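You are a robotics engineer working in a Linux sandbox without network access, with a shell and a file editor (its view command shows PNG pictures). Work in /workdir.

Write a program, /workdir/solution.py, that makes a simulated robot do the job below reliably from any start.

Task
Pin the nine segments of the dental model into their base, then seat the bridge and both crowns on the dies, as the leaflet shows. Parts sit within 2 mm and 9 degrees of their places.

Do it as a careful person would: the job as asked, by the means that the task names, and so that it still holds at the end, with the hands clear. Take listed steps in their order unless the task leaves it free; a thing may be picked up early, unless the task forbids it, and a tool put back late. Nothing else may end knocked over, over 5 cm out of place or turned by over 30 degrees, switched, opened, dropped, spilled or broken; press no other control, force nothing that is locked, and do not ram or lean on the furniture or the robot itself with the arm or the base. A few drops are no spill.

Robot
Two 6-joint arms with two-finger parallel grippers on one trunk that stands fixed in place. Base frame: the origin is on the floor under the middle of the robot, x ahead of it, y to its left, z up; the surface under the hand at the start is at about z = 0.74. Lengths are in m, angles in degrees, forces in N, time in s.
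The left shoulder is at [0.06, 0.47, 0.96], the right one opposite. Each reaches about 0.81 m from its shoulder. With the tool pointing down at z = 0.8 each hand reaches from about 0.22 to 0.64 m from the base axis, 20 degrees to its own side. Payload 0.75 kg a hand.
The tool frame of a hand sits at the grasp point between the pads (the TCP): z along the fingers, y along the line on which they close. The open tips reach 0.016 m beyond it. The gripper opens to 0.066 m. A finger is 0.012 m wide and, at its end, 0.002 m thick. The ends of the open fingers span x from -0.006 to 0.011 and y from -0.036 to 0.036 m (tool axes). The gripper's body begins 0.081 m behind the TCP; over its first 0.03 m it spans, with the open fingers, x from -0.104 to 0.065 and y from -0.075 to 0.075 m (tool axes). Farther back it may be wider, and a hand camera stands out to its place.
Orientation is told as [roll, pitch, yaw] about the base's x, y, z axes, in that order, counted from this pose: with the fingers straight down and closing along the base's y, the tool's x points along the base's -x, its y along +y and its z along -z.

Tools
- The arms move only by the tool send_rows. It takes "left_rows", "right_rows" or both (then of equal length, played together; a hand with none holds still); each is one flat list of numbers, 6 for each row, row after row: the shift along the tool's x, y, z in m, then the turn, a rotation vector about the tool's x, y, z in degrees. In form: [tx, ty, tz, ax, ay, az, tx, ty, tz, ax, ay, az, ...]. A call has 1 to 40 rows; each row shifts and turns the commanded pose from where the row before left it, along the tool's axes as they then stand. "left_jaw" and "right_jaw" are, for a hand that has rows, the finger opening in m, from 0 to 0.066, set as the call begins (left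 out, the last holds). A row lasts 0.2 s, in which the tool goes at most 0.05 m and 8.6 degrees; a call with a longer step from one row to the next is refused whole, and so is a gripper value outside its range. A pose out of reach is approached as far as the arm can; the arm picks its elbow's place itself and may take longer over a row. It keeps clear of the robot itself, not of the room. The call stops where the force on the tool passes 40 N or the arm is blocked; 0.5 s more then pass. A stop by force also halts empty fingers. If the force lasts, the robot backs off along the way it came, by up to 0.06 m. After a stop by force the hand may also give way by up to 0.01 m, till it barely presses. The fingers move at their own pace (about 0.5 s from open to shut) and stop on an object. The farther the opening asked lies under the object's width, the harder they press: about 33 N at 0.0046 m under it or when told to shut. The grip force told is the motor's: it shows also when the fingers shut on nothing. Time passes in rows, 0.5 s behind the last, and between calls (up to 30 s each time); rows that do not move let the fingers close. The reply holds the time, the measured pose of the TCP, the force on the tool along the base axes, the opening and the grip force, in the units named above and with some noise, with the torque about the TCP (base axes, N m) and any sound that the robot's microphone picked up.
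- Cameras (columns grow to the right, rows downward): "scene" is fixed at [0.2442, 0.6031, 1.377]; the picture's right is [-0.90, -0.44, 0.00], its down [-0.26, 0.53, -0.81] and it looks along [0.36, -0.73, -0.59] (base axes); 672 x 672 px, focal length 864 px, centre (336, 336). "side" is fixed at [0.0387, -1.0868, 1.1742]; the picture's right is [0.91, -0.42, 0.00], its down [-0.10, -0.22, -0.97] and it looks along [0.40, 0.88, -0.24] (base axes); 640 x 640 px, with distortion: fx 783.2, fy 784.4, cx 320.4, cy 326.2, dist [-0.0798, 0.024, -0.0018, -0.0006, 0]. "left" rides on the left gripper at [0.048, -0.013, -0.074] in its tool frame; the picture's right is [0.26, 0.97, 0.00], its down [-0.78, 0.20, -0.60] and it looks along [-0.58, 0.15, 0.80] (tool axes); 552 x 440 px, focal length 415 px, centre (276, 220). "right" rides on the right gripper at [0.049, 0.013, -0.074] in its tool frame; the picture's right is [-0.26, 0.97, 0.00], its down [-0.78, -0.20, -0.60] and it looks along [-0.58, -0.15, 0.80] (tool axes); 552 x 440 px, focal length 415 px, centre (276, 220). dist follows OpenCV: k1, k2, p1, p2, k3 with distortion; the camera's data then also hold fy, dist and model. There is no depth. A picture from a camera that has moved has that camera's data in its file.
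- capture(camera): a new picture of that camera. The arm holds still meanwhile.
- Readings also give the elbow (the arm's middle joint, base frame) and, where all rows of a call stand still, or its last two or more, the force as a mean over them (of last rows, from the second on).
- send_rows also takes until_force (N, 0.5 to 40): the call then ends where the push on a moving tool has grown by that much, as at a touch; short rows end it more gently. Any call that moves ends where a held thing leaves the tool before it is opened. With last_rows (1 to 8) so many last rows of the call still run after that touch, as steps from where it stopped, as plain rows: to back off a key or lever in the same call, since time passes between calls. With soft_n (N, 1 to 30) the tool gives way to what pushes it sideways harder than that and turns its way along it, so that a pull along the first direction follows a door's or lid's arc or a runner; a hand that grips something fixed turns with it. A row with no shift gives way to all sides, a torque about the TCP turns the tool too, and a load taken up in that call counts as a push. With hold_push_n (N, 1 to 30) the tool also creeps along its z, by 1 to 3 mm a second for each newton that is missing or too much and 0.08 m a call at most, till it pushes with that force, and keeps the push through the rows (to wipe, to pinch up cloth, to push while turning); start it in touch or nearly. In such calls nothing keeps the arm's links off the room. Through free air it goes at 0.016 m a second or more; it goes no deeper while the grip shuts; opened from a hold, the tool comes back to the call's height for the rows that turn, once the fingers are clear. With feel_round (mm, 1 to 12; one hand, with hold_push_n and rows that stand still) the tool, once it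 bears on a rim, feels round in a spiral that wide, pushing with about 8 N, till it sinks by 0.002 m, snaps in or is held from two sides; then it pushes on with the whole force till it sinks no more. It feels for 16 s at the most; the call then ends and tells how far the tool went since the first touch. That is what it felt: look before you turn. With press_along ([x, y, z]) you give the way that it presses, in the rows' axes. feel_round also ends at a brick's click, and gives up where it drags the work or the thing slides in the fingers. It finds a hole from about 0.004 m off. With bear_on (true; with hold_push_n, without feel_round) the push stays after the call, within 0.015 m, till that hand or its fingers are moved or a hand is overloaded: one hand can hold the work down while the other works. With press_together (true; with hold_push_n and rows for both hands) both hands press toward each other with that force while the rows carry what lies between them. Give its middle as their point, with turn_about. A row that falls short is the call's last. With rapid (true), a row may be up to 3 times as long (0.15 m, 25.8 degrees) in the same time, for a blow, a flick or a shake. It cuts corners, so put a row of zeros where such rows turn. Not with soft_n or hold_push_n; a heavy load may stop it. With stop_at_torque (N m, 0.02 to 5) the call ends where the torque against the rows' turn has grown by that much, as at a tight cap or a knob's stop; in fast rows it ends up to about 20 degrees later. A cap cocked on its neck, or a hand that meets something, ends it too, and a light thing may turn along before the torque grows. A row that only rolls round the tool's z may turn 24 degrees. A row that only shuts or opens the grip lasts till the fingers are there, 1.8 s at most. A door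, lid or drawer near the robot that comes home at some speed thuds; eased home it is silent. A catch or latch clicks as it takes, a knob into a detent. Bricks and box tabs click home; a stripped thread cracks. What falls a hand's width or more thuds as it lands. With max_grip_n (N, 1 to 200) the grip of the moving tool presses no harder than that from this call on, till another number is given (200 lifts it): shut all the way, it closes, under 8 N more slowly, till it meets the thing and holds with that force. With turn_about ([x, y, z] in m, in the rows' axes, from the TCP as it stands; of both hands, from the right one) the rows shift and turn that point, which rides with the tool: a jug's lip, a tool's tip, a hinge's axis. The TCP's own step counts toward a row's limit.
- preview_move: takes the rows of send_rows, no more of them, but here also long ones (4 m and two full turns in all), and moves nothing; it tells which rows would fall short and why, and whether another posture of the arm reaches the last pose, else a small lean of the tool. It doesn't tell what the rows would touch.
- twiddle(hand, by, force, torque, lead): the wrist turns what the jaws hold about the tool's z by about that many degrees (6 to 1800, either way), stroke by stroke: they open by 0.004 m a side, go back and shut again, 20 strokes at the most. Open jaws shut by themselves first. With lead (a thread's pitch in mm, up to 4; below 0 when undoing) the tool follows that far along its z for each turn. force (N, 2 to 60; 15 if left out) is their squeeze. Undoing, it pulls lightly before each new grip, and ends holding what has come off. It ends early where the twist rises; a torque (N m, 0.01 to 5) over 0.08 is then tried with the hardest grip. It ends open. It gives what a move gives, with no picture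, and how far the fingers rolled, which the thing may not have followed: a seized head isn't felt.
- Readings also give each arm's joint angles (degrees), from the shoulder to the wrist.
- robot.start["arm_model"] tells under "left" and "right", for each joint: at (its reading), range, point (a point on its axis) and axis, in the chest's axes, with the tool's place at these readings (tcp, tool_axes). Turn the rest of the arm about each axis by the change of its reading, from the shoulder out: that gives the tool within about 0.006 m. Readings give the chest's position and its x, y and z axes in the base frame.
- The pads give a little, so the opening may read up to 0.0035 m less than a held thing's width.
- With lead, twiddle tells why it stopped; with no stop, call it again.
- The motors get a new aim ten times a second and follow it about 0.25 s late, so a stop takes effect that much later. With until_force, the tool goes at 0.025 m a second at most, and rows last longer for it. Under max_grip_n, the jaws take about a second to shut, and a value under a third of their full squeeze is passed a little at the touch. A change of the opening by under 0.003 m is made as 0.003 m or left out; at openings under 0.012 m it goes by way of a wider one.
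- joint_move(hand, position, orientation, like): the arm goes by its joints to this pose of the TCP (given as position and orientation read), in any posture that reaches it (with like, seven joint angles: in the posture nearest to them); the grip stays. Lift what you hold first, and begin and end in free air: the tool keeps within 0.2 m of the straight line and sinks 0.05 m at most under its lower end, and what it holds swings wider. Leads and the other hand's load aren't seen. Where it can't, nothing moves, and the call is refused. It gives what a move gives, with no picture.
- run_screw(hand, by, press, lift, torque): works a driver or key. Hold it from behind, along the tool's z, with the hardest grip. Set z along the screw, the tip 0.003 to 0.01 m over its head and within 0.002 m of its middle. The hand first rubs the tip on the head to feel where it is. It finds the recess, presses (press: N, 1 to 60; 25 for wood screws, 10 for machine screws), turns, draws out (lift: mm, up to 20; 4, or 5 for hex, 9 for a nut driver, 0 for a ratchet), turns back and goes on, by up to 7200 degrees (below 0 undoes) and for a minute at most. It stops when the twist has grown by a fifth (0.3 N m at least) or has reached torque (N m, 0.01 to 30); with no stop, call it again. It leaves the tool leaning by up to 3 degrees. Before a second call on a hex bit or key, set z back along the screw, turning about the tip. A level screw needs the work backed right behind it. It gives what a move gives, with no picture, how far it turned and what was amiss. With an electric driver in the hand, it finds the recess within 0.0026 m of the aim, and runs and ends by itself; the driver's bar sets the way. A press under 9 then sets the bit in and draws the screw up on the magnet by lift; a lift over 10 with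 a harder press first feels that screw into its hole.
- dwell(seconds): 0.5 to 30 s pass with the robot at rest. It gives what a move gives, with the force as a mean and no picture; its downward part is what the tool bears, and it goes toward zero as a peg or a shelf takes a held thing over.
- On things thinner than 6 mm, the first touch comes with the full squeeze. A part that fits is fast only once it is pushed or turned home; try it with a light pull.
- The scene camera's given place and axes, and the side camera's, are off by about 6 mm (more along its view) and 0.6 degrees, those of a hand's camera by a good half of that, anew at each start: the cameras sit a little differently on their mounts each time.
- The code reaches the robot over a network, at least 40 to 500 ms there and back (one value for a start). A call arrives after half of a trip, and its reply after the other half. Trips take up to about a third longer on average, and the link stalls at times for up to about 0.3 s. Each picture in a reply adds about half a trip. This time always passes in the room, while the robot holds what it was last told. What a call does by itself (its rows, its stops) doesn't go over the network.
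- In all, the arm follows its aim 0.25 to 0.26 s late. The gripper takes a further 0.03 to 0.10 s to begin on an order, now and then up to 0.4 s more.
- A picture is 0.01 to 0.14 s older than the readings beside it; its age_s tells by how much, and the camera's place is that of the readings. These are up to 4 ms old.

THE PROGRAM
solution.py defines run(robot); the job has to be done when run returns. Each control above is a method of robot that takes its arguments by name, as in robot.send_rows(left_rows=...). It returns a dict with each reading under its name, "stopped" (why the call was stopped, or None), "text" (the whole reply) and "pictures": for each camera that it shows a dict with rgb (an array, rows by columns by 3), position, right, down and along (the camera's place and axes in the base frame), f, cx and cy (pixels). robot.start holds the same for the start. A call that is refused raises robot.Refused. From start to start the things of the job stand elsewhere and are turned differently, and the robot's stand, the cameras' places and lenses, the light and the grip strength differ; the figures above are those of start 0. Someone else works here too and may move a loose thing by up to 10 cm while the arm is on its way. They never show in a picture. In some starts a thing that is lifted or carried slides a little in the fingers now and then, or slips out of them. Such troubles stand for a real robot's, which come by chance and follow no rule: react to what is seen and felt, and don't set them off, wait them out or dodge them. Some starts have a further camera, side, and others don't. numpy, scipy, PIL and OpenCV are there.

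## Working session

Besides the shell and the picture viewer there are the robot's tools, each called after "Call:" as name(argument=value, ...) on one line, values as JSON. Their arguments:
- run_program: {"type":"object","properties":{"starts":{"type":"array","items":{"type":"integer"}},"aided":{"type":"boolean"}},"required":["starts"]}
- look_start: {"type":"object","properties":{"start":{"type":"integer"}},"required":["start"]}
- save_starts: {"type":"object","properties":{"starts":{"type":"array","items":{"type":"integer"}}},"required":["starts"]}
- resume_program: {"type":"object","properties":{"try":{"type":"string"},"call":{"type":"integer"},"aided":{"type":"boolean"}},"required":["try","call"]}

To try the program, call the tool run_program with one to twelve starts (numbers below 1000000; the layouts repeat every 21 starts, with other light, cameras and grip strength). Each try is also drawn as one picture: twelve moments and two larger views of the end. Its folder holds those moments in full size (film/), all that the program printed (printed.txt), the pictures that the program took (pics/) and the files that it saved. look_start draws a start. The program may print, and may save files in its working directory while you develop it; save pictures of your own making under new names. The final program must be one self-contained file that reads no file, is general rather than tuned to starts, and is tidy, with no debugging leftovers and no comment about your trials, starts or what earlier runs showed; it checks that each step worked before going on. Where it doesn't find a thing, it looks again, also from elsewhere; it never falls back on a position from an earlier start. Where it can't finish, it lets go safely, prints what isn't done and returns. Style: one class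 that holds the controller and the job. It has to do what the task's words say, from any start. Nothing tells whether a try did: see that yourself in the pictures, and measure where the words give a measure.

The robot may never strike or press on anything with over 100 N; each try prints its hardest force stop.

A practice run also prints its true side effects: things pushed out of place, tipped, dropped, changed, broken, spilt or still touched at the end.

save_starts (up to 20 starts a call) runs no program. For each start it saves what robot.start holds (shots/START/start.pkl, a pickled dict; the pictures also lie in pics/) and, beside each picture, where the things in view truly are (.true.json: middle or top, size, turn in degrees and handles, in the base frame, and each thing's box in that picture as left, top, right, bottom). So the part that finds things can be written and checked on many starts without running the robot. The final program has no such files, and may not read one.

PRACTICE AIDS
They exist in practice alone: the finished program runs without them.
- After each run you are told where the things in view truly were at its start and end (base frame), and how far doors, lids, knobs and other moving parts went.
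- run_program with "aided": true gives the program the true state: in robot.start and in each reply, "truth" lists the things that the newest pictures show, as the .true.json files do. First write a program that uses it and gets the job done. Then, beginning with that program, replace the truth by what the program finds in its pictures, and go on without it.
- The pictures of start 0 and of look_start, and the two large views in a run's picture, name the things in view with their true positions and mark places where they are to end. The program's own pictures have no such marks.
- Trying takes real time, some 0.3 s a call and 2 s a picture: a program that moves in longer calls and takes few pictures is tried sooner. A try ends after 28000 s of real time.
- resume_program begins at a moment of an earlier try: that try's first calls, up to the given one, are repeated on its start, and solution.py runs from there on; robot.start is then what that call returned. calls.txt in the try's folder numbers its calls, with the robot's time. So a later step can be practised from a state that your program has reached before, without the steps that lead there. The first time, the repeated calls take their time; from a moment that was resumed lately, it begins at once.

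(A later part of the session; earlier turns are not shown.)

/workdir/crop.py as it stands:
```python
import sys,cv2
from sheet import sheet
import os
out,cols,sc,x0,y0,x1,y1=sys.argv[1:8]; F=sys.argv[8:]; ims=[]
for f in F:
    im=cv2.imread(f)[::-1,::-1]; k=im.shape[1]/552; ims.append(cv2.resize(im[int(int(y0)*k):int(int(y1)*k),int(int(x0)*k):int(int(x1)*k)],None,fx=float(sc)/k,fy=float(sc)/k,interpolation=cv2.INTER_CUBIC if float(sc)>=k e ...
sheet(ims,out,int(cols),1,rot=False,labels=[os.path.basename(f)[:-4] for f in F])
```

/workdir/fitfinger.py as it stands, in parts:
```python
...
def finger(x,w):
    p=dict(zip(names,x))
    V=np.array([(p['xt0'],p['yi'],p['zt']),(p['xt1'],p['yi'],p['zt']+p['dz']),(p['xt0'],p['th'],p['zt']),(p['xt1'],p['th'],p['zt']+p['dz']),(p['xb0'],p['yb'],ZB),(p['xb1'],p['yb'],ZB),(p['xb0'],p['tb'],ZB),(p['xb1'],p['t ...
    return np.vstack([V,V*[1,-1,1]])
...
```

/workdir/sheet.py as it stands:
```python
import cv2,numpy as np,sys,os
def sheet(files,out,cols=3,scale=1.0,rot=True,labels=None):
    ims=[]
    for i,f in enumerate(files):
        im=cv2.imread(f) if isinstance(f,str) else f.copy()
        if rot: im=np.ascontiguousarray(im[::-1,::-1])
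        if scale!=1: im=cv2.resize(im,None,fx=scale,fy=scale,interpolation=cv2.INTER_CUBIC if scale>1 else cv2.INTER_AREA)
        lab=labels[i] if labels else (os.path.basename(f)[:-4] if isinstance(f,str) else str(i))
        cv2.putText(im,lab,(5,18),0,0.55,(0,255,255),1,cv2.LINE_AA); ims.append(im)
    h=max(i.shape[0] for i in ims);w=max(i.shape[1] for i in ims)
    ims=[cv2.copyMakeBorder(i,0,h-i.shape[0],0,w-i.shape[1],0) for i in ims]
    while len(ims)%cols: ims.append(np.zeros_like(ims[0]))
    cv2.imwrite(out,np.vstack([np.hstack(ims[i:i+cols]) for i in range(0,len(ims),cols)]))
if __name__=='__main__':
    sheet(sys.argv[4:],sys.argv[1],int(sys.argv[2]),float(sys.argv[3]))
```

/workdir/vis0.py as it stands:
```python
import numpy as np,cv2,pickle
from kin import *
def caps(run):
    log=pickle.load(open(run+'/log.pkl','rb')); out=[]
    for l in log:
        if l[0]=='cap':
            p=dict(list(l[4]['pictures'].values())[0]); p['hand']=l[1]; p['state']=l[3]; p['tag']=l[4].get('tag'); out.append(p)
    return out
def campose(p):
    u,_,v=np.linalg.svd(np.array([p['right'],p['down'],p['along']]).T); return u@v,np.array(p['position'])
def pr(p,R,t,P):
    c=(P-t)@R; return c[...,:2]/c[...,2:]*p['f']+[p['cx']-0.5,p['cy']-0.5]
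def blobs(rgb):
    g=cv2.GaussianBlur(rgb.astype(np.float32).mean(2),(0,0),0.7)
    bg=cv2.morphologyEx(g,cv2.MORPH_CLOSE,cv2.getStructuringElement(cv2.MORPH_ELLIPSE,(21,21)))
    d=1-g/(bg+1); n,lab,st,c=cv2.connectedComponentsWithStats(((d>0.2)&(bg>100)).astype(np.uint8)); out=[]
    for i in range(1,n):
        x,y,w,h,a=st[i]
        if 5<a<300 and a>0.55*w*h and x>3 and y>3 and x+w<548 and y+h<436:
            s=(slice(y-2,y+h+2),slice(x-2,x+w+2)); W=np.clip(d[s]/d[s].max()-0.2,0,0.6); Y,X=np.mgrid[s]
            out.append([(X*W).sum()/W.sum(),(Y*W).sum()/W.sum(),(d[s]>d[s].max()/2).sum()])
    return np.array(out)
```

View /workdir/tmp/a.png

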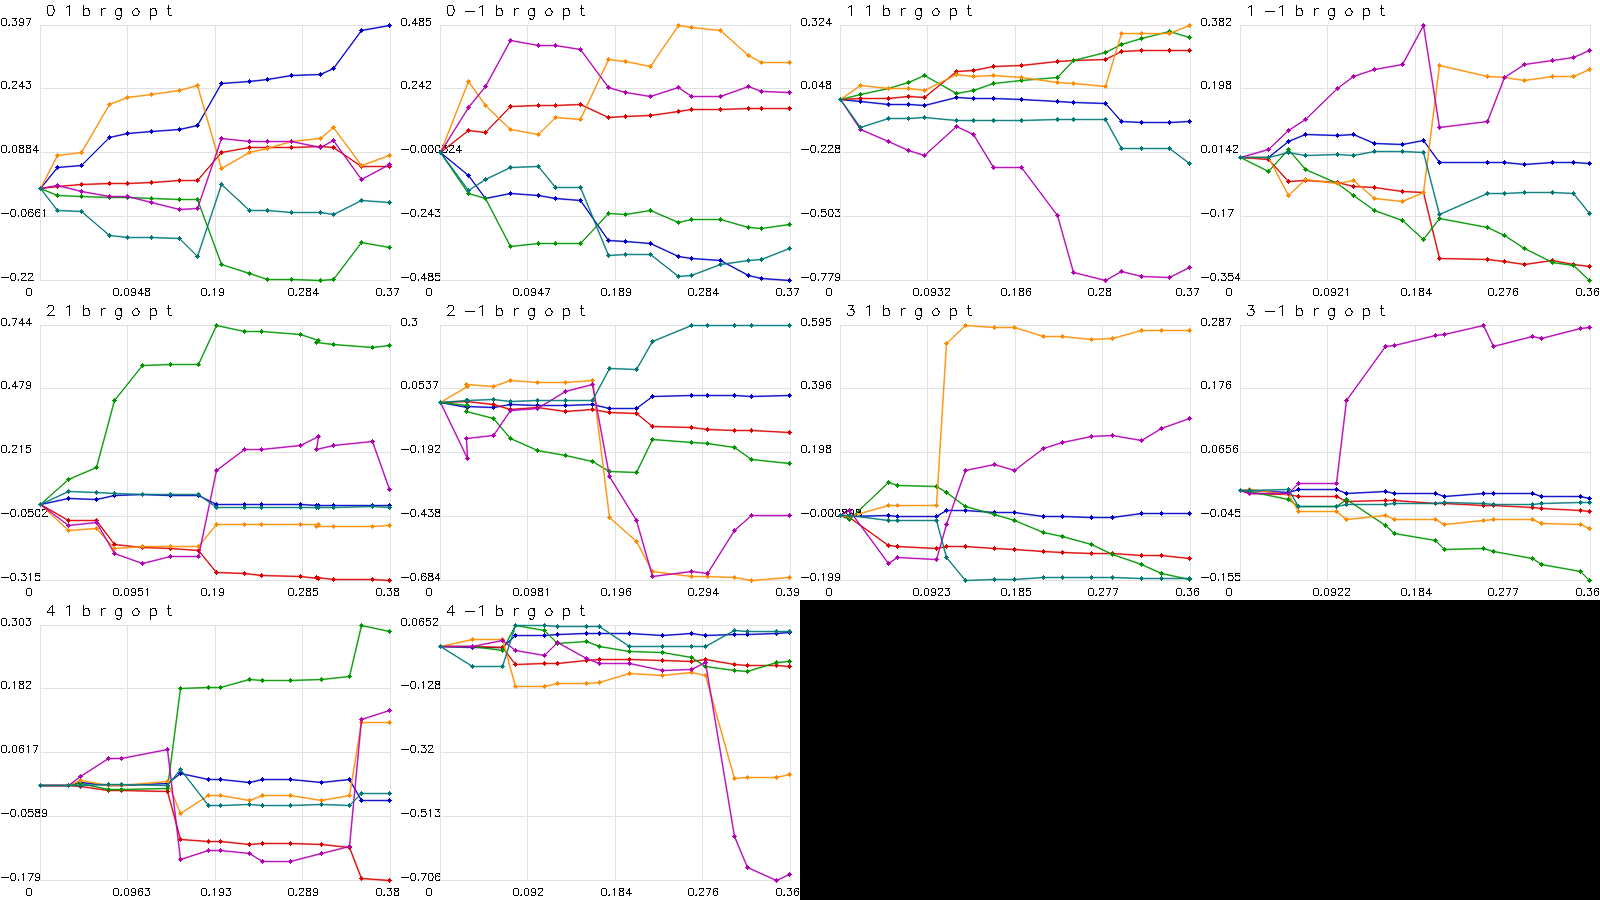

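```bash
cd /workdir
python - <<'E'
import pickle,numpy as np
np.set_printoptions(precision=2,suppress=True,linewidth=200)
p=pickle.load(open('tmp/parts.pkl','rb'))[0]
last=''
for n,v in p.items():
    k=n.split('.')[0] if '.' in n else ''
    if k!=last: print('\n'+k,end=' ')
    last=k; print('%s=%.2f'%(n.split('.')[-1],v),end=' ')
print()
H=pickle.load(open('tmp/holes.pkl','rb'))[0]; print(H.T)
import json
for t in json.load(open('shots/0/pics/000_scene.true.json'))['things']: print(t)
E
ls shots/0/pics; ls runs/009_start5/pics/*right.png | tail -6
```

```text
w0=6.76 w1=6.79 h1=10.17 w2=4.69 h2=14.14 ch0=14.00 ch1=15.06 cr0=0.80 sh=19.80 st=0.70 sr=0.46 tz0=-0.00 tr0=0.81 tz1=0.35 tr1=1.01 tz2=0.66 tr2=1.00 tz3=0.95 tr3=0.76 tz4=1.00 tr4=0.59 
premolar x=-71.38 y=0.00 len=14.90 a0=0.10 a1=-0.13 bow=0.37 
purple x=-35.90 y=-0.00 len=7.25 a0=0.08 a1=-0.07 
molar x=0.01 y=0.00 len=15.77 a0=0.07 a1=-0.07 bow=0.22 
blue x=37.76 y=-0.00 len=10.86 a0=0.06 a1=-0.07 
bare x=71.19 y=0.00 len=7.01 a0=0.04 a1=-0.05 
red x=-64.40 y=-0.00 len=10.66 a0=0.06 a1=-0.06 
front x=-16.27 y=2.81 
canine x=30.16 y=0.00 len=7.06 a0=0.08 a1=-0.10 
green x=64.41 y=-0.00 len=12.49 a0=0.06 a1=-0.06 
front sx0=-14.80 sy0=6.80 sa0=1.04 sx1=-10.67 sy1=1.17 sa1=0.61 sx2=-5.56 sy2=-1.93 sa2=0.30 sx3=-0.00 sy3=-3.00 sa3=0.01 sx4=5.44 sy4=-2.14 sa4=-0.26 sx5=10.87 sy5=0.37 sa5=-0.55 sx6=16.52 sy6=4.80 sa6=-0.75 
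premolar t0x=-3.99 t0y=0.08 t0a=3.93 t0b=4.65 t0h=8.19 t0r=0.04 t1x=3.70 t1y=0.10 t1a=3.91 t1b=4.59 t1h=8.40 t1r=-0.05 
molar t0x=-2.45 t0y=0.13 t0a=5.49 t0b=5.56 t0h=7.82 t0r=0.01 
canine t0x=0.01 t0y=0.11 t0a=3.91 t0b=3.73 t0h=9.17 t0r=0.02 
front t0x=-12.98 t0y=4.48 t0a=3.39 t0b=2.72 t0h=8.62 t0r=0.89 t1x=-7.59 t1y=-0.57 t1a=4.48 t1b=2.81 t1h=9.25 t1r=0.53 t2x=0.46 t2y=-2.68 t2a=4.43 t2b=2.90 t2h=9.16 t2r=-0.02 t3x=7.65 t3y=-0.96 t3a=3.38 t3b=2.83 t3h=8.55 t3r=-0.41 t4x=13.65 t4y=2.64 t4a=3.95 t4b=3.70 t4h=9.22 t4r=-0.69 
purple dx=-0.13 da=1.97 db=2.04 ca=3.54 cb=3.69 dy=0.02 dr=0.00 
blue dx=-0.02 da=3.45 db=3.45 ca=5.22 cb=5.25 dy=0.16 dr=-0.00 
red dx=-0.02 da=3.39 db=3.44 ca=5.05 cb=5.08 dy=0.13 dr=0.01 
green dx=0.93 da=3.35 db=3.40 ca=5.13 cb=5.02 dy=0.12 dr=0.01 
[[507.67 514.87 510.41 515.13 525.41 519.23 533.55 535.55 545.91 547.   520.54 523.28 528.2  530.07 537.86 538.83 548.12 555.9 ]
 [ -8.   -32.54   0.68  -4.6    5.88   2.65  12.76   5.99  15.55   8.56 -39.63 -33.1  -42.24 -35.4  -44.2  -37.18 -41.38 -41.28]]
{'name': 'front teeth segment', 'centre': [0.59, 0.203, 0.768], 'size': [0.042, 0.02, 0.034], 'yaw': -57.0, 'tilt': 0, 'foot_top_z': [0.751, 0.785], 'box': [170, 521, 194, 571]}
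{'name': 'canine segment', 'centre': [0.613, 0.162, 0.768], 'size': [0.008, 0.014, 0.034], 'yaw': -57.0, 'tilt': 0, 'foot_top_z': [0.751, 0.785], 'box': [178, 494, 194, 516]}
{'name': 'premolar segment', 'centre': [0.5, -0.177, 0.768], 'size': [0.017, 0.014, 0.033], 'yaw': -85.0, 'tilt': 0, 'foot_top_z': [0.751, 0.784], 'box': [420, 331, 435, 355]}
{'name': 'blue die', 'centre': [0.51, -0.286, 0.767], 'size': [0.012, 0.014, 0.032], 'yaw': -85.0, 'tilt': 0, 'foot_top_z': [0.751, 0.782], 'box': [445, 287, 458, 305]}
{'name': 'green die', 'centre': [0.632, 0.133, 0.767], 'size': [0.014, 0.014, 0.032], 'yaw': -57.0, 'tilt': 0, 'foot_top_z': [0.751, 0.782], 'box': [179, 469, 194, 491]}
{'name': 'purple die', 'centre': [0.503, -0.212, 0.767], 'size': [0.008, 0.014, 0.032], 'yaw': -85.0, 'tilt': 0, 'foot_top_z': [0.751, 0.782], 'box': [430, 319, 442, 336]}
{'name': 'bare ridge segment', 'centre': [0.513, -0.319, 0.763], 'size': [0.008, 0.014, 0.025], 'yaw': -85.0, 'tilt': 0, 'foot_top_z': [0.751, 0.776], 'box': [452, 277, 464, 291]}
{'name': 'red die', 'centre': [0.561, 0.242, 0.767], 'size': [0.012, 0.014, 0.032], 'yaw': -57.0, 'tilt': 0, 'foot_top_z': [0.751, 0.782], 'box': [176, 579, 194, 602]}
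{'name': 'back molar segment', 'centre': [0.507, -0.248, 0.767], 'size': [0.017, 0.014, 0.033], 'yaw': -85.0, 'tilt': 0, 'foot_top_z': [0.751, 0.784], 'box': [436, 302, 451, 322]}
{'name': 'gold crown', 'centre': [0.598, -0.21, 0.75], 'size': [0.01, 0.01, 0.008], 'yaw': -87.0, 'tilt': 0, 'foot_top_z': [0.746, 0.754], 'box': [360, 318, 368, 327]}
{'name': 'white crown', 'centre': [0.603, -0.3, 0.75], 'size': [0.01, 0.01, 0.008], 'yaw': -87.0, 'tilt': 0, 'foot_top_z': [0.746, 0.754], 'box': [384, 283, 392, 291]}
{'name': 'silver bridge', 'centre': [0.601, -0.255, 0.75], 'size': [0.026, 0.01, 0.008], 'yaw': 3.0, 'tilt': 0, 'foot_top_z': [0.746, 0.754], 'box': [366, 299, 385, 310]}
{'name': 'die stand', 'centre': [0.507, -0.248, 0.751], 'size': [0.18, 0.048, 0.022], 'yaw': -85.0, 'tilt': 0, 'foot_top_z': [0.74, 0.762], 'box': [403, 278, 474, 376]}
{'name': 'die stand', 'centre': [0.596, 0.187, 0.751], 'size': [0.18, 0.048, 0.022], 'yaw': -57.0, 'tilt': 0, 'foot_top_z': [0.74, 0.762], 'box': [156, 466, 216, 639]}
{'name': 'mixing tile', 'centre': [0.6, -0.255, 0.743], 'size': [0.13, 0.048, 0.006], 'yaw': -87.0, 'tilt': 0, 'foot_top_z': [0.74, 0.746], 'box': [341, 279, 409, 341]}
000_left.json
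000_left.png
000_left.true.json
000_right.json
000_right.png
000_right.true.json
000_scene.json
000_scene.png
000_scene.true.json
000_side.json
000_side.png
000_side.true.json
runs/009_start5/pics/128_right.png
runs/009_start5/pics/138_right.png
runs/009_start5/pics/144_right.png
runs/009_start5/pics/149_right.png
runs/009_start5/pics/155_right.png
runs/009_start5/pics/161_right.png
```

```bash
cd /workdir && python crop.py tmp/a.png 3 1 0 0 552 440 $(ls runs/009_start5/pics/*right.png | tail -5) $(ls runs/009_start5/pics/*left.png | tail -4)
```

```text
(no output)
```

View /workdir/tmp/a.png

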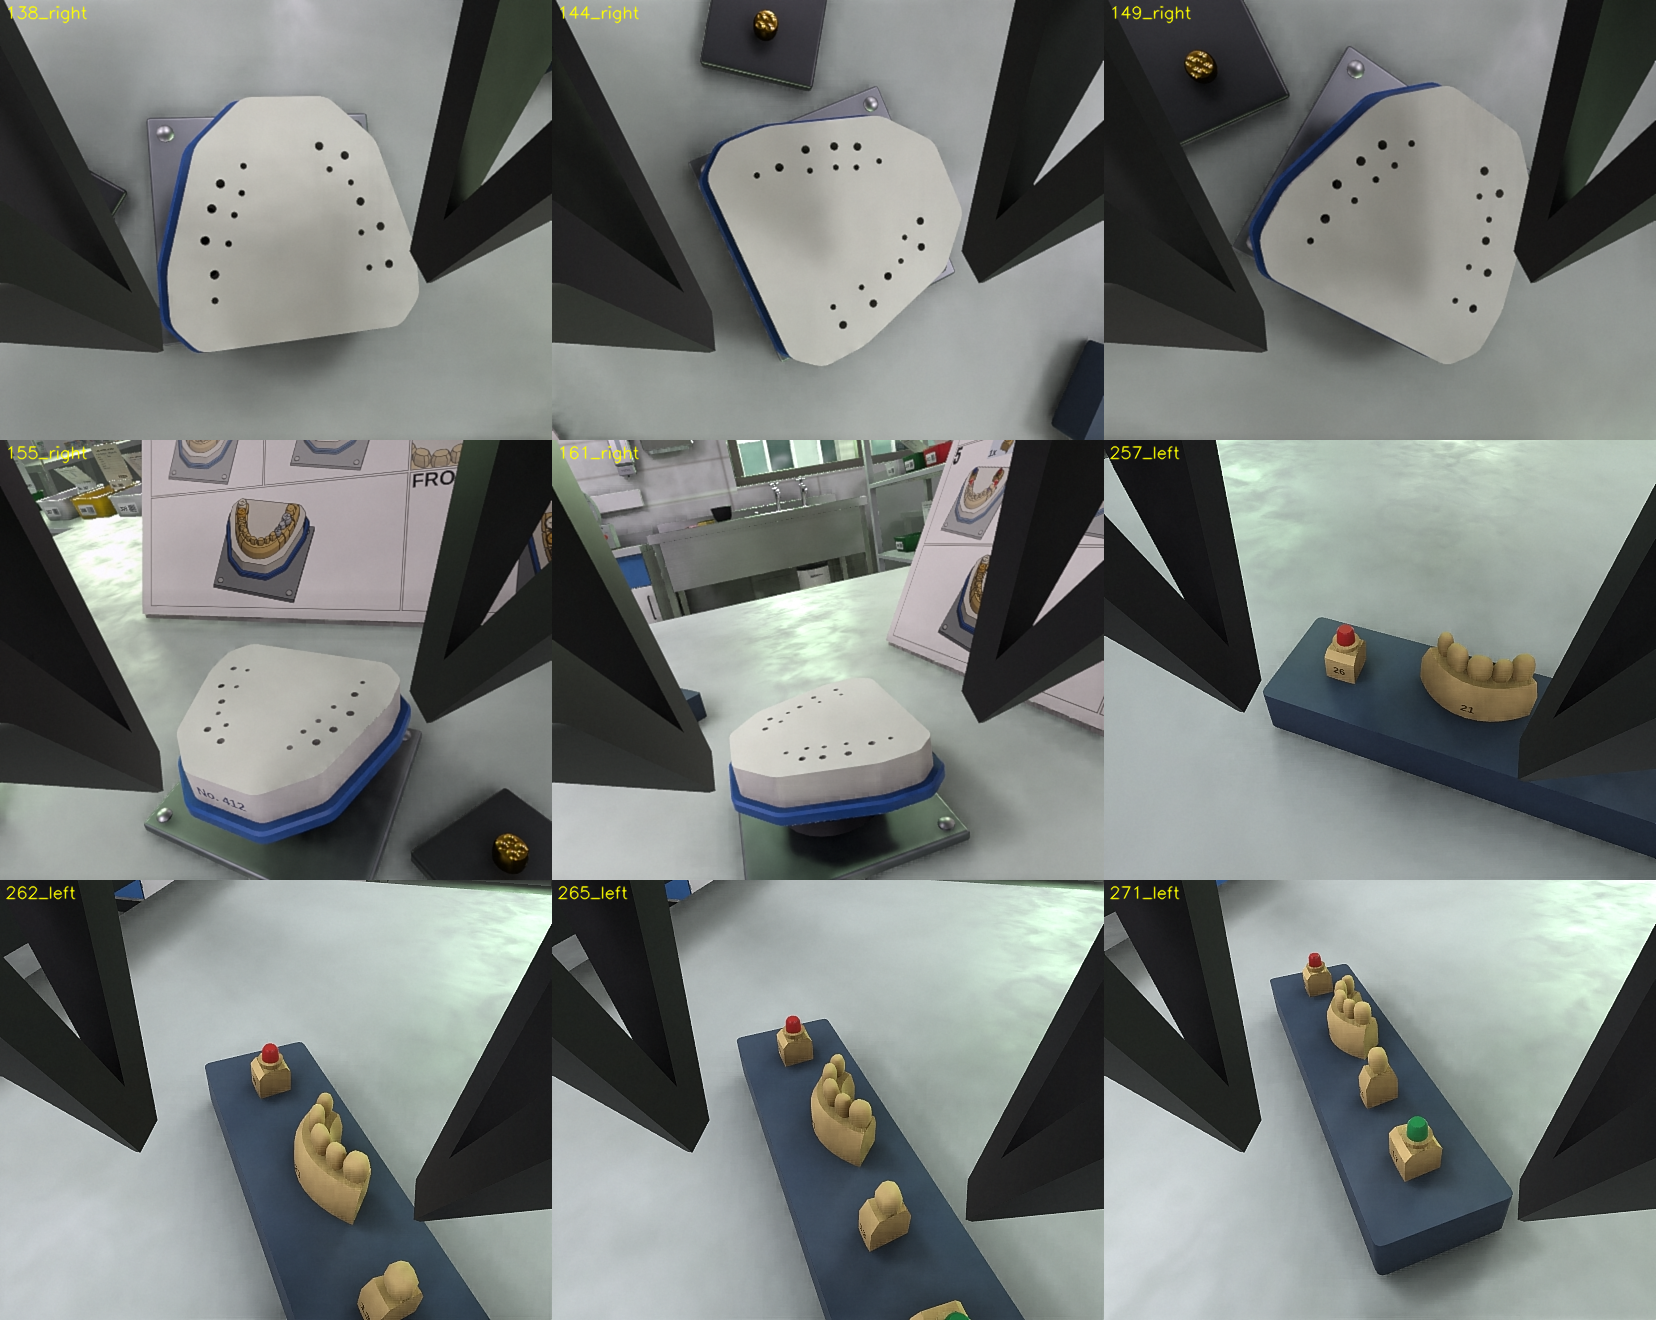

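```bash
cd /workdir && cat fiterr.py fitbase.py; python - <<'E'
import pickle,numpy as np
np.set_printoptions(precision=2,suppress=True,linewidth=200)
log=pickle.load(open('runs/009_start5/log.pkl','rb'))
C=[l for l in log if l[0]=='cap']
print(len(C)); 
for l in C: print(l[1],l[4].get('tag'),l[3][l[1]+'_grip_width'],end=' | ')
print(pickle.load(open('tmp/finger.pkl','rb')))
E
```

```text
from core import *
from vis0 import caps
from scipy.optimize import least_squares
import fitparts as fp
C=[c for c in caps('runs/009_start5') if 0.76<c['tag'][0][2]<0.78]
cams=pickle.load(open('tmp/parts.pkl','rb'))[1]
class R: start={}
def grav(h,q):
    # gravity moments about each joint for unit masses at elbow-ish, forearm, hand
    T,J,e=fk(h,q,True); A=J[3:].T; s=np.array([60,470*SIDE[h],960.]); w=T[:3,3]-199.7*T[:3,2]; g=np.array([0,0,-1.])
    hand=put(T,[-10,0,-110]); M=[((s+e)/2,0.8,2),((e+w)/2,0.9,3),(hand,1.0,6)]; P=[s,s,e,e,w,w]
    return np.array([sum(m*A[j]@np.cross(c-P[j],g) for c,m,n in M if j<n) for j in range(6)])*9.81e-3
for h in SIDE:
    idx=[i for i,c in enumerate(C) if c['hand']==h]; ctl=Ctl(R); mounts=[]
    for i in idx[:1]:
        p=Pic(C[i]); p.tool=fk(h,read_joints(C[i]['state'],h)); p.w=C[i]['state'][h+'_grip_width']*1e3; ctl.calibrate(h,p)
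    o,yaw=fp.STAND[h]; S0=shift(np.array(o)*1e3)@turn(yaw)
    Qs=[read_joints(C[i]['state'],h) for i in idx]; G=[grav(h,q) for q in Qs]
    for mode in range(4):
        def res(x,raw=False):
            S=S0@step(np.r_[x[0],x[1],0,0,0,x[2]]); K=ctl.cam[h]@step(x[3:9]); r=[]
            for i,q,g in zip(idx,Qs,G):
                d=x[9:15]+(mode>0)*x[15:21]*g+(mode>1)*x[21:27]*np.tanh(g/0.03)
                Tc=fk(h,q+d)@K
                if mode>2: Tc=shift(x[27:30])@Tc
                e=gap(inv(Tc)@S@shift(0,0,10),inv(pose(*cams[i]))@shift(0,0,10)); r.append(np.r_[e[:3],np.degrees(e[3:])])
            if raw: return np.array(r)
            return np.r_[np.ravel(np.array(r)/[.3,.3,.3,.4,.4,.3]),x[:3]/[1,1,.01],x[3:9]/[.5,.5,.5,.003,.003,.003],x[9:15]/.05,x[15:21]/.05,x[21:27]/.02,x[27:30]/3]
        s=least_squares(res,np.zeros(30),loss='soft_l1',x_scale='jac'); x=s.x; r=res(x,True)
        print(h,mode,'mad',1.48*np.median(np.abs(r),0),'\n   S',x[:3],'K',x[3:6],np.degrees(x[6:9]),'off',np.degrees(x[9:15]),'\n   flex',np.degrees(x[15:21]),'play',np.degrees(x[21:27]),x[27:30])
    print(np.array(G).mean(0),np.array(G).std(0))
from vis0 import *
from scipy.optimize import least_squares
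np.set_printoptions(precision=2,suppress=True,linewidth=200)
C=caps('runs/009_start5')[29:33]
# order: front(big,small), canine(b,s), premolar(b,s), blue, green, purple, bare, red, molar
idx=[[18,16,17,15,11,14,8,7,4,3,13,12,10,9,6,5,2,1],
     [8,14,6,7,4,5,2,3,0,1,16,11,17,12,15,10,13,9],
     [13,17,10,9,4,6,2,3,0,1,16,14,15,12,11,8,7,5],
     [3,1,6,7,12,10,15,14,18,17,2,5,4,8,9,11,13,16]]
obs=[blobs(p['rgb'])[i] for p,i in zip(C,idx)]
def back(p,uv,z):
    R,t=campose(p); d=np.c_[(uv-[p['cx']-.5,p['cy']-.5])/p['f'],np.ones(len(uv))]@R.T; return t+d*((z-t[2])/d[:,2:])
H0=back(C[0],obs[0][:,:2],0.795)
def res(x):
    H=np.c_[x[:36].reshape(18,2),np.full(18,x[36])]; r=[]
    for k,p in enumerate(C):
        R,t=campose(p); d=x[37+6*k:43+6*k]; R=Rot.from_rotvec(d[3:]).as_matrix()@R; t=t+d[:3]
        r+=[((pr(p,R,t,H)-obs[k][:,:2])/0.1).ravel(),d[:3]/0.005,d[3:]/0.06]
    return np.concatenate(r)
s=least_squares(res,np.r_[H0[:,:2].ravel(),0.795,np.zeros(24)],x_scale=1e-3); x=s.x
print(s.fun.std(),x[36]); print(np.c_[x[37:].reshape(-1,6)[:,:3]*1e3,np.degrees(x[37:].reshape(-1,6)[:,3:])])
H=x[:36].reshape(18,2)*1e3; print(np.c_[H,np.sqrt(obs[0][:,2]/np.pi)*2*np.linalg.norm(C[0]['position']-np.c_[H/1e3,np.full(18,x[36])],axis=1)/415*1e3])
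D=H[0::2]-H[1::2]; print(np.linalg.norm(D,axis=1),np.degrees(np.arctan2(D[:,1],D[:,0])))
pickle.dump((H,x),open('tmp/holes.pkl','wb'))
60
right (array([ 0.38, -0.15,  0.77]), 0, 0, False) 0.066 | right (array([ 0.39, -0.19,  0.77]), 0, 0, False) 0.066 | right (array([ 0.4 , -0.26,  0.77]), 0, 0, False) 0.066 | right (array([ 0.38, -0.15,  0.77]), 45, 15, False) 0.066 | right (array([ 0.39, -0.19,  0.77]), 45, 15, False) 0.066 | right (array([ 0.4 , -0.26,  0.77]), 45, 15, False) 0.066 | right (array([ 0.4 , -0.26,  0.77]), 90, 0, False) 0.066 | right (array([ 0.39, -0.19,  0.77]), 90, 0, False) 0.066 | right (array([ 0.38, -0.15,  0.77]), 90, 0, False) 0.066 | right (array([ 0.4 , -0.26,  0.77]), 150, 0, False) 0.066 | right (array([ 0.39, -0.19,  0.77]), 150, 0, False) 0.066 | right (array([ 0.38, -0.15,  0.77]), 150, 0, False) 0.066 | right (array([ 0.38, -0.15,  0.77]), 180, 20, False) 0.066 | right (array([ 0.39, -0.19,  0.77]), 180, 20, False) 0.066 | right (array([ 0.4 , -0.26,  0.77]), 180, 20, False) 0.066 | right (array([ 0.4 , -0.26,  0.77]), 0, 30, True) 0.066 | right (array([ 0.39, -0.19,  0.77]), 0, 30, True) 0.066 | right (array([ 0.38, -0.15,  0.77]), 0, 30, True) 0.066 | right (array([ 0.38, -0.15,  0.77]), 90, 30, True) 0.066 | right (array([ 0.39, -0.19,  0.77]), 90, 30, True) 0.066 | right (array([ 0.4 , -0.26,  0.77]), 90, 30, True) 0.066 | right (array([ 0.4 , -0.26,  0.77]), -40, 10, False) 0.066 | right (array([ 0.39, -0.19,  0.77]), -40, 10, False) 0.066 | right (array([ 0.38, -0.15,  0.77]), -40, 10, False) 0.066 | right (array([ 0.38, -0.15,  0.77]), -90, 10, False) 0.066 | right (array([ 0.39, -0.19,  0.77]), -90, 10, False) 0.066 | right (array([ 0.4 , -0.26,  0.77]), -90, 10, False) 0.066 | right (array([ 0.52, -0.13,  0.75]), 20, 30, True) 0.066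 | right (array([ 0.5 , -0.17,  0.75]), 20, 30, True) 0.066 | right ([0.545, -0.028, 0.795], 10, 38, True) 0.066 | right ([0.545, -0.028, 0.795], 80, 35, True) 0.066 | right ([0.545, -0.028, 0.795], 45, 45, True) 0.066 | right ([0.545, -0.028, 0.795], 45, 20, False) 0.066 | right ([0.545, -0.028, 0.795], 90, 30, False) 0.066 | left (array([0.38, 0.2 , 0.77]), 0, 0, False) 0.066 | left (array([0.4 , 0.18, 0.77]), 0, 0, False) 0.066 | left (array([0.43, 0.13, 0.77]), 0, 0, False) 0.066 | left (array([0.38, 0.2 , 0.77]), -45, 15, False) 0.066 | left (array([0.4 , 0.18, 0.77]), -45, 15, False) 0.066 | left (array([0.43, 0.13, 0.77]), -45, 15, False) 0.066 | left (array([0.43, 0.13, 0.77]), -90, 0, False) 0.066 | left (array([0.4 , 0.18, 0.77]), -90, 0, False) 0.066 | left (array([0.38, 0.2 , 0.77]), -90, 0, False) 0.066 | left (array([0.43, 0.13, 0.77]), -150, 0, False) 0.066 | left (array([0.4 , 0.18, 0.77]), -150, 0, False) 0.066 | left (array([0.38, 0.2 , 0.77]), -150, 0, False) 0.066 | left (array([0.38, 0.2 , 0.77]), 180, 20, False) 0.066 | left (array([0.4 , 0.18, 0.77]), 180, 20, False) 0.066 | left (array([0.43, 0.13, 0.77]), 0, 30, True) 0.066 | left (array([0.4 , 0.18, 0.77]), 0, 30, True) 0.066 | left (array([0.38, 0.2 , 0.77]), 0, 30, True) 0.066 | left (array([0.38, 0.2 , 0.77]), -90, 30, True) 0.066 | left (array([0.4 , 0.18, 0.77]), -90, 30, True) 0.066 | left (array([0.43, 0.13, 0.77]), -90, 30, True) 0.066 | left (array([0.43, 0.13, 0.77]), 40, 10, False) 0.066 | left (array([0.4 , 0.18, 0.77]), 40, 10, False) 0.066 | left (array([0.38, 0.2 , 0.77]), 40, 10, False) 0.066 | left (array([0.38, 0.2 , 0.77]), 90, 10, False) 0.066 | left (array([0.4 , 0.18, 0.77]), 90, 10, False) 0.066 | left (array([0.43, 0.13, 0.77]), 90, 10, False) 0.066 | ({'zt': np.float64(16.47748163462691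), 'dz': np.float64(0.14933893396789416), 'xt0': np.float64(-1.2379048127567458), 'xt1': np.float64(8.709672515269697), 'th': np.float64(1.5686089825341942), 'xb0': np.float64(-15.18133799512471), 'xb1': np.float64(16.25476771548649), 'tb': np.float64(19.045636894476303), 'yi': np.float64(0.006228756734356426), 'yb': np.float64(3.8542464773882226)}, [(array([[ 0.26, -0.77, -0.58],
       [ 0.97,  0.2 ,  0.16],
       [-0.  , -0.6 ,  0.8 ]]), array([ 50.13, -15.98, -71.4 ])), (array([[-0.26, -0.78, -0.57],
       [ 0.96, -0.21, -0.16],
       [ 0.  , -0.6 ,  0.8 ]]), array([ 50.22,  12.73, -74.83])), (array([[ 0.26, -0.78, -0.57],
       [ 0.97,  0.21,  0.16],
       [-0.  , -0.6 ,  0.8 ]]), array([ 48.82, -14.43, -74.67])), (array([[-0.26, -0.77, -0.58],
       [ 0.97, -0.2 , -0.16],
       [ 0.  , -0.6 ,  0.8 ]]), array([ 47.23,  14.52, -77.95])), (array([[ 0.25, -0.78, -0.58],
       [ 0.97,  0.2 ,  0.15],
       [-0.  , -0.6 ,  0.8 ]]), array([ 49.51, -12.16, -69.56])), (array([[-0.26, -0.77, -0.58],
       [ 0.97, -0.21, -0.15],
       [-0.  , -0.6 ,  0.8 ]]), array([ 45.28,   9.69, -72.44])), (array([[ 0.26, -0.78, -0.57],
       [ 0.97,  0.21,  0.15],
       [-0.  , -0.59,  0.8 ]]), array([ 53.9 , -15.06, -76.94])), (array([[-0.26, -0.78, -0.58],
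       [ 0.97, -0.21, -0.16],
       [ 0.  , -0.6 ,  0.8 ]]), array([ 52.72,  15.42, -75.26])), (array([[ 0.26, -0.78, -0.57],
       [ 0.97,  0.2 ,  0.16],
       [-0.  , -0.6 ,  0.8 ]]), array([ 48.21, -11.18, -75.7 ])), (array([[-0.26, -0.78, -0.57],
       [ 0.96, -0.21, -0.16],
       [ 0.  , -0.59,  0.81]]), array([ 49.09,  12.03, -73.1 ])), (array([[ 0.26, -0.77, -0.58],
       [ 0.97,  0.21,  0.15],
       [-0.  , -0.6 ,  0.8 ]]), array([ 49.35, -12.3 , -73.25])), (array([[-0.26, -0.77, -0.58],
       [ 0.97, -0.21, -0.15],
       [-0.  , -0.6 ,  0.8 ]]), array([ 47.34,  16.51, -77.09])), (array([[ 0.27, -0.77, -0.57],
       [ 0.96,  0.22,  0.16],
       [ 0.  , -0.59,  0.8 ]]), array([ 43.9 , -13.86, -73.01])), (array([[-0.26, -0.77, -0.58],
       [ 0.97, -0.21, -0.15],
       [ 0.  , -0.6 ,  0.8 ]]), array([ 47.53,  15.76, -73.57])), (array([[ 0.26, -0.77, -0.58],
       [ 0.97,  0.21,  0.15],
       [ 0.  , -0.6 ,  0.8 ]]), array([ 48.28, -15.81, -70.74])), (array([[-0.25, -0.78, -0.58],
       [ 0.97, -0.2 , -0.15],
       [ 0.  , -0.6 ,  0.8 ]]), array([ 45.39,  14.06, -68.95])), (array([[ 0.26, -0.77, -0.58],
       [ 0.97,  0.2 ,  0.16],
       [-0.  , -0.6 ,  0.8 ]]), array([ 50.  , -15.16, -76.65])), (array([[-0.26, -0.78, -0.58],
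       [ 0.97, -0.21, -0.15],
       [-0.  , -0.6 ,  0.8 ]]), array([ 49.05,  12.82, -75.19])), (array([[ 0.26, -0.78, -0.57],
       [ 0.97,  0.21,  0.15],
       [ 0.  , -0.59,  0.8 ]]), array([ 52.54, -13.42, -78.74])), (array([[-0.26, -0.78, -0.57],
       [ 0.97, -0.21, -0.15],
       [-0.  , -0.59,  0.8 ]]), array([ 46.85,  15.98, -72.14])), (array([[ 0.26, -0.77, -0.58],
       [ 0.97,  0.21,  0.16],
       [-0.  , -0.6 ,  0.8 ]]), array([ 51.24, -13.88, -75.63])), (array([[-0.26, -0.78, -0.57],
       [ 0.97, -0.21, -0.15],
       [-0.  , -0.6 ,  0.8 ]]), array([ 50.09,  13.96, -80.38])), (array([[ 0.26, -0.77, -0.58],
       [ 0.97,  0.2 ,  0.16],
       [-0.  , -0.6 ,  0.8 ]]), array([ 53.41, -12.89, -72.63])), (array([[-0.26, -0.77, -0.58],
       [ 0.96, -0.21, -0.16],
       [ 0.  , -0.6 ,  0.8 ]]), array([ 44.21,  12.31, -71.62])), (array([[ 0.26, -0.78, -0.58],
       [ 0.97,  0.2 ,  0.16],
       [-0.  , -0.6 ,  0.8 ]]), array([ 42.29, -12.26, -71.14])), (array([[-0.26, -0.78, -0.57],
       [ 0.97, -0.21, -0.16],
       [ 0.  , -0.6 ,  0.8 ]]), array([ 48.61,  10.91, -70.44])), (array([[ 0.25, -0.78, -0.58],
       [ 0.97,  0.2 ,  0.15],
       [ 0.  , -0.6 ,  0.8 ]]), array([ 43.93, -11.27, -69.7 ])), (array([[-0.26, -0.78, -0.58],
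       [ 0.97, -0.21, -0.15],
       [-0.  , -0.6 ,  0.8 ]]), array([ 47.62,  14.47, -71.92])), (array([[ 0.26, -0.78, -0.57],
       [ 0.97,  0.2 ,  0.15],
       [-0.  , -0.59,  0.8 ]]), array([ 48.36, -12.72, -74.3 ])), (array([[-0.26, -0.77, -0.58],
       [ 0.97, -0.21, -0.15],
       [-0.  , -0.6 ,  0.8 ]]), array([ 49.11,  12.19, -72.92])), (array([[ 0.26, -0.77, -0.58],
       [ 0.97,  0.21,  0.15],
       [ 0.  , -0.6 ,  0.8 ]]), array([ 44.59, -12.88, -70.09])), (array([[-0.25, -0.77, -0.58],
       [ 0.97, -0.2 , -0.15],
       [ 0.  , -0.6 ,  0.8 ]]), array([ 46.71,  15.85, -71.53])), (array([[ 0.25, -0.78, -0.58],
       [ 0.97,  0.2 ,  0.15],
       [-0.  , -0.6 ,  0.8 ]]), array([ 47.25, -13.42, -68.83])), (array([[-0.25, -0.78, -0.58],
       [ 0.97, -0.2 , -0.15],
       [ 0.  , -0.6 ,  0.8 ]]), array([ 44.05,  12.81, -72.51])), (array([[ 0.26, -0.77, -0.58],
       [ 0.97,  0.21,  0.15],
       [-0.  , -0.6 ,  0.8 ]]), array([ 55.62, -13.15, -78.77])), (array([[-0.26, -0.78, -0.58],
       [ 0.97, -0.21, -0.15],
       [ 0.  , -0.6 ,  0.8 ]]), array([ 51.56,  14.63, -71.68])), (array([[ 0.26, -0.77, -0.58],
       [ 0.96,  0.21,  0.15],
       [ 0.  , -0.6 ,  0.8 ]]), array([ 47.55, -11.33, -71.2 ])), (array([[-0.26, -0.78, -0.58],
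       [ 0.97, -0.21, -0.15],
       [-0.  , -0.6 ,  0.8 ]]), array([ 46.93,  11.55, -71.52])), (array([[ 0.26, -0.78, -0.58],
       [ 0.97,  0.21,  0.15],
       [ 0.  , -0.6 ,  0.8 ]]), array([ 50.87, -17.1 , -76.22])), (array([[-0.26, -0.78, -0.58],
       [ 0.97, -0.21, -0.16],
       [ 0.  , -0.6 ,  0.8 ]]), array([ 48.31,  12.54, -72.65])), (array([[ 0.26, -0.78, -0.58],
       [ 0.97,  0.21,  0.16],
       [-0.  , -0.6 ,  0.8 ]]), array([ 50.47, -11.36, -78.18])), (array([[-0.25, -0.78, -0.58],
       [ 0.97, -0.2 , -0.15],
       [ 0.  , -0.6 ,  0.8 ]]), array([ 46.11,  15.81, -71.84])), (array([[ 0.26, -0.78, -0.57],
       [ 0.97,  0.21,  0.16],
       [-0.  , -0.6 ,  0.8 ]]), array([ 50.93, -12.95, -74.35])), (array([[-0.25, -0.78, -0.58],
       [ 0.97, -0.2 , -0.15],
       [-0.  , -0.6 ,  0.8 ]]), array([ 49.78,  10.33, -69.9 ])), (array([[ 0.26, -0.78, -0.57],
       [ 0.97,  0.21,  0.16],
       [-0.  , -0.6 ,  0.8 ]]), array([ 54.83, -13.22, -78.38])), (array([[-0.25, -0.78, -0.58],
       [ 0.97, -0.2 , -0.15],
       [ 0.  , -0.6 ,  0.8 ]]), array([ 49.7 ,  11.45, -72.95])), (array([[ 0.26, -0.77, -0.58],
       [ 0.97,  0.21,  0.15],
       [ 0.  , -0.6 ,  0.8 ]]), array([ 46.54, -14.79, -69.75])), (array([[-0.26, -0.78, -0.57],
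       [ 0.97, -0.21, -0.16],
       [ 0.  , -0.6 ,  0.8 ]]), array([ 50.09,  10.46, -74.94])), (array([[ 0.25, -0.78, -0.57],
       [ 0.97,  0.2 ,  0.15],
       [-0.  , -0.59,  0.8 ]]), array([ 47.69, -14.33, -74.12])), (array([[-0.26, -0.78, -0.57],
       [ 0.97, -0.2 , -0.15],
       [ 0.  , -0.59,  0.8 ]]), array([ 48.63,  16.33, -71.12])), (array([[ 0.26, -0.77, -0.58],
       [ 0.97,  0.21,  0.15],
       [ 0.  , -0.6 ,  0.8 ]]), array([ 46.81, -14.79, -73.61])), (array([[-0.26, -0.78, -0.58],
       [ 0.97, -0.21, -0.15],
       [-0.  , -0.6 ,  0.8 ]]), array([ 53.25,  13.75, -77.15])), (array([[ 0.26, -0.78, -0.57],
       [ 0.97,  0.21,  0.15],
       [-0.  , -0.59,  0.8 ]]), array([ 49.79, -13.37, -75.33])), (array([[-0.26, -0.78, -0.57],
       [ 0.97, -0.21, -0.15],
       [ 0.  , -0.59,  0.8 ]]), array([ 48.03,  12.95, -74.82])), (array([[ 0.26, -0.78, -0.58],
       [ 0.97,  0.21,  0.15],
       [-0.  , -0.6 ,  0.8 ]]), array([ 46.82, -13.41, -75.77])), (array([[-0.26, -0.77, -0.58],
       [ 0.97, -0.21, -0.16],
       [ 0.  , -0.6 ,  0.8 ]]), array([ 47.58,  13.6 , -78.69])), (array([[ 0.26, -0.78, -0.58],
       [ 0.97,  0.21,  0.16],
       [-0.  , -0.6 ,  0.8 ]]), array([ 49.32, -12.78, -74.32])), (array([[-0.26, -0.78, -0.57],
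       [ 0.97, -0.2 , -0.16],
       [ 0.  , -0.59,  0.81]]), array([ 52.21,  12.12, -75.45])), (array([[ 0.26, -0.77, -0.58],
       [ 0.97,  0.21,  0.16],
       [-0.  , -0.6 ,  0.8 ]]), array([ 47.99,  -8.6 , -73.55])), (array([[-0.26, -0.78, -0.58],
       [ 0.97, -0.21, -0.15],
       [ 0.  , -0.6 ,  0.8 ]]), array([ 49.74,  14.76, -72.78])), (array([[ 0.26, -0.78, -0.58],
       [ 0.97,  0.2 ,  0.16],
       [-0.  , -0.6 ,  0.8 ]]), array([ 50.9 , -12.52, -75.63])), (array([[-0.26, -0.78, -0.58],
       [ 0.97, -0.21, -0.15],
       [ 0.  , -0.6 ,  0.8 ]]), array([ 48.99,  12.89, -76.41])), (array([[ 0.25, -0.78, -0.58],
       [ 0.97,  0.2 ,  0.15],
       [-0.  , -0.6 ,  0.8 ]]), array([ 43.89, -13.13, -70.12])), (array([[-0.26, -0.78, -0.57],
       [ 0.97, -0.2 , -0.16],
       [ 0.  , -0.59,  0.8 ]]), array([ 55.86,  10.  , -79.32])), (array([[ 0.26, -0.78, -0.58],
       [ 0.97,  0.2 ,  0.15],
       [-0.  , -0.6 ,  0.8 ]]), array([ 48.73, -12.76, -77.23])), (array([[-0.26, -0.77, -0.58],
       [ 0.97, -0.2 , -0.16],
       [ 0.  , -0.6 ,  0.8 ]]), array([ 50.63,  14.31, -72.51])), (array([[ 0.26, -0.77, -0.58],
       [ 0.97,  0.21,  0.15],
       [-0.  , -0.6 ,  0.8 ]]), array([ 51.63, -16.49, -76.98])), (array([[-0.26, -0.78, -0.58],
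       [ 0.97, -0.21, -0.16],
       [ 0.  , -0.6 ,  0.8 ]]), array([ 49.33,  12.52, -70.73])), (array([[ 0.26, -0.78, -0.58],
       [ 0.97,  0.21,  0.15],
       [ 0.  , -0.6 ,  0.8 ]]), array([ 48.  , -14.21, -75.47])), (array([[-0.26, -0.77, -0.58],
       [ 0.96, -0.21, -0.16],
       [-0.  , -0.6 ,  0.8 ]]), array([ 47.57,  10.83, -73.57])), (array([[ 0.26, -0.77, -0.58],
       [ 0.97,  0.21,  0.16],
       [-0.  , -0.6 ,  0.8 ]]), array([ 46.28, -11.43, -76.72])), (array([[-0.26, -0.78, -0.58],
       [ 0.97, -0.21, -0.16],
       [ 0.  , -0.6 ,  0.8 ]]), array([ 51.01,  12.66, -76.06])), (array([[ 0.25, -0.78, -0.58],
       [ 0.97,  0.21,  0.15],
       [ 0.  , -0.59,  0.8 ]]), array([ 48.68, -15.79, -75.84])), (array([[-0.26, -0.77, -0.58],
       [ 0.97, -0.2 , -0.16],
       [ 0.  , -0.6 ,  0.8 ]]), array([ 45.74,  15.24, -73.77])), (array([[ 0.26, -0.78, -0.57],
       [ 0.97,  0.21,  0.16],
       [-0.  , -0.6 ,  0.8 ]]), array([ 52.73, -11.38, -77.72])), (array([[-0.26, -0.78, -0.58],
       [ 0.97, -0.21, -0.15],
       [ 0.  , -0.6 ,  0.8 ]]), array([ 48.  ,  11.67, -72.68])), (array([[ 0.25, -0.78, -0.58],
       [ 0.97,  0.2 ,  0.15],
       [ 0.  , -0.6 ,  0.8 ]]), array([ 49.92, -13.69, -76.81])), (array([[-0.26, -0.77, -0.58],
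       [ 0.97, -0.2 , -0.15],
       [ 0.  , -0.6 ,  0.8 ]]), array([ 43.38,  11.44, -75.86])), (array([[ 0.25, -0.78, -0.57],
       [ 0.97,  0.2 ,  0.15],
       [-0.  , -0.59,  0.8 ]]), array([ 48.28, -12.67, -72.26])), (array([[-0.26, -0.78, -0.58],
       [ 0.97, -0.2 , -0.15],
       [ 0.  , -0.6 ,  0.8 ]]), array([ 47.66,  12.71, -74.  ])), (array([[-0.17, -0.05,  0.98],
       [ 0.97,  0.14,  0.18],
       [-0.15,  0.99,  0.02]]), array([-177.97,  -63.01,  -28.66])), (array([[-0.46, -0.1 ,  0.88],
       [ 0.88,  0.11,  0.47],
       [-0.14,  0.99,  0.04]]), array([-152.02, -114.95,  -32.32])), (array([[ 0.3 ,  0.04,  0.95],
       [ 0.94,  0.13, -0.31],
       [-0.14,  0.99,  0.  ]]), array([-186.74,   28.05,  -26.35])), (array([[ 0.74,  0.08,  0.66],
       [ 0.66,  0.12, -0.75],
       [-0.14,  0.99,  0.03]]), array([-146.72,  119.66,  -33.15])), (array([[ 0.97,  0.13,  0.2 ],
       [ 0.2 ,  0.05, -0.98],
       [-0.14,  0.99,  0.02]]), array([-66.88, 176.59, -31.35])), (array([[ 0.82,  0.13, -0.56],
       [-0.55, -0.05, -0.83],
       [-0.13,  0.99,  0.03]]), array([ 78.85, 173.85, -33.01]))])
```

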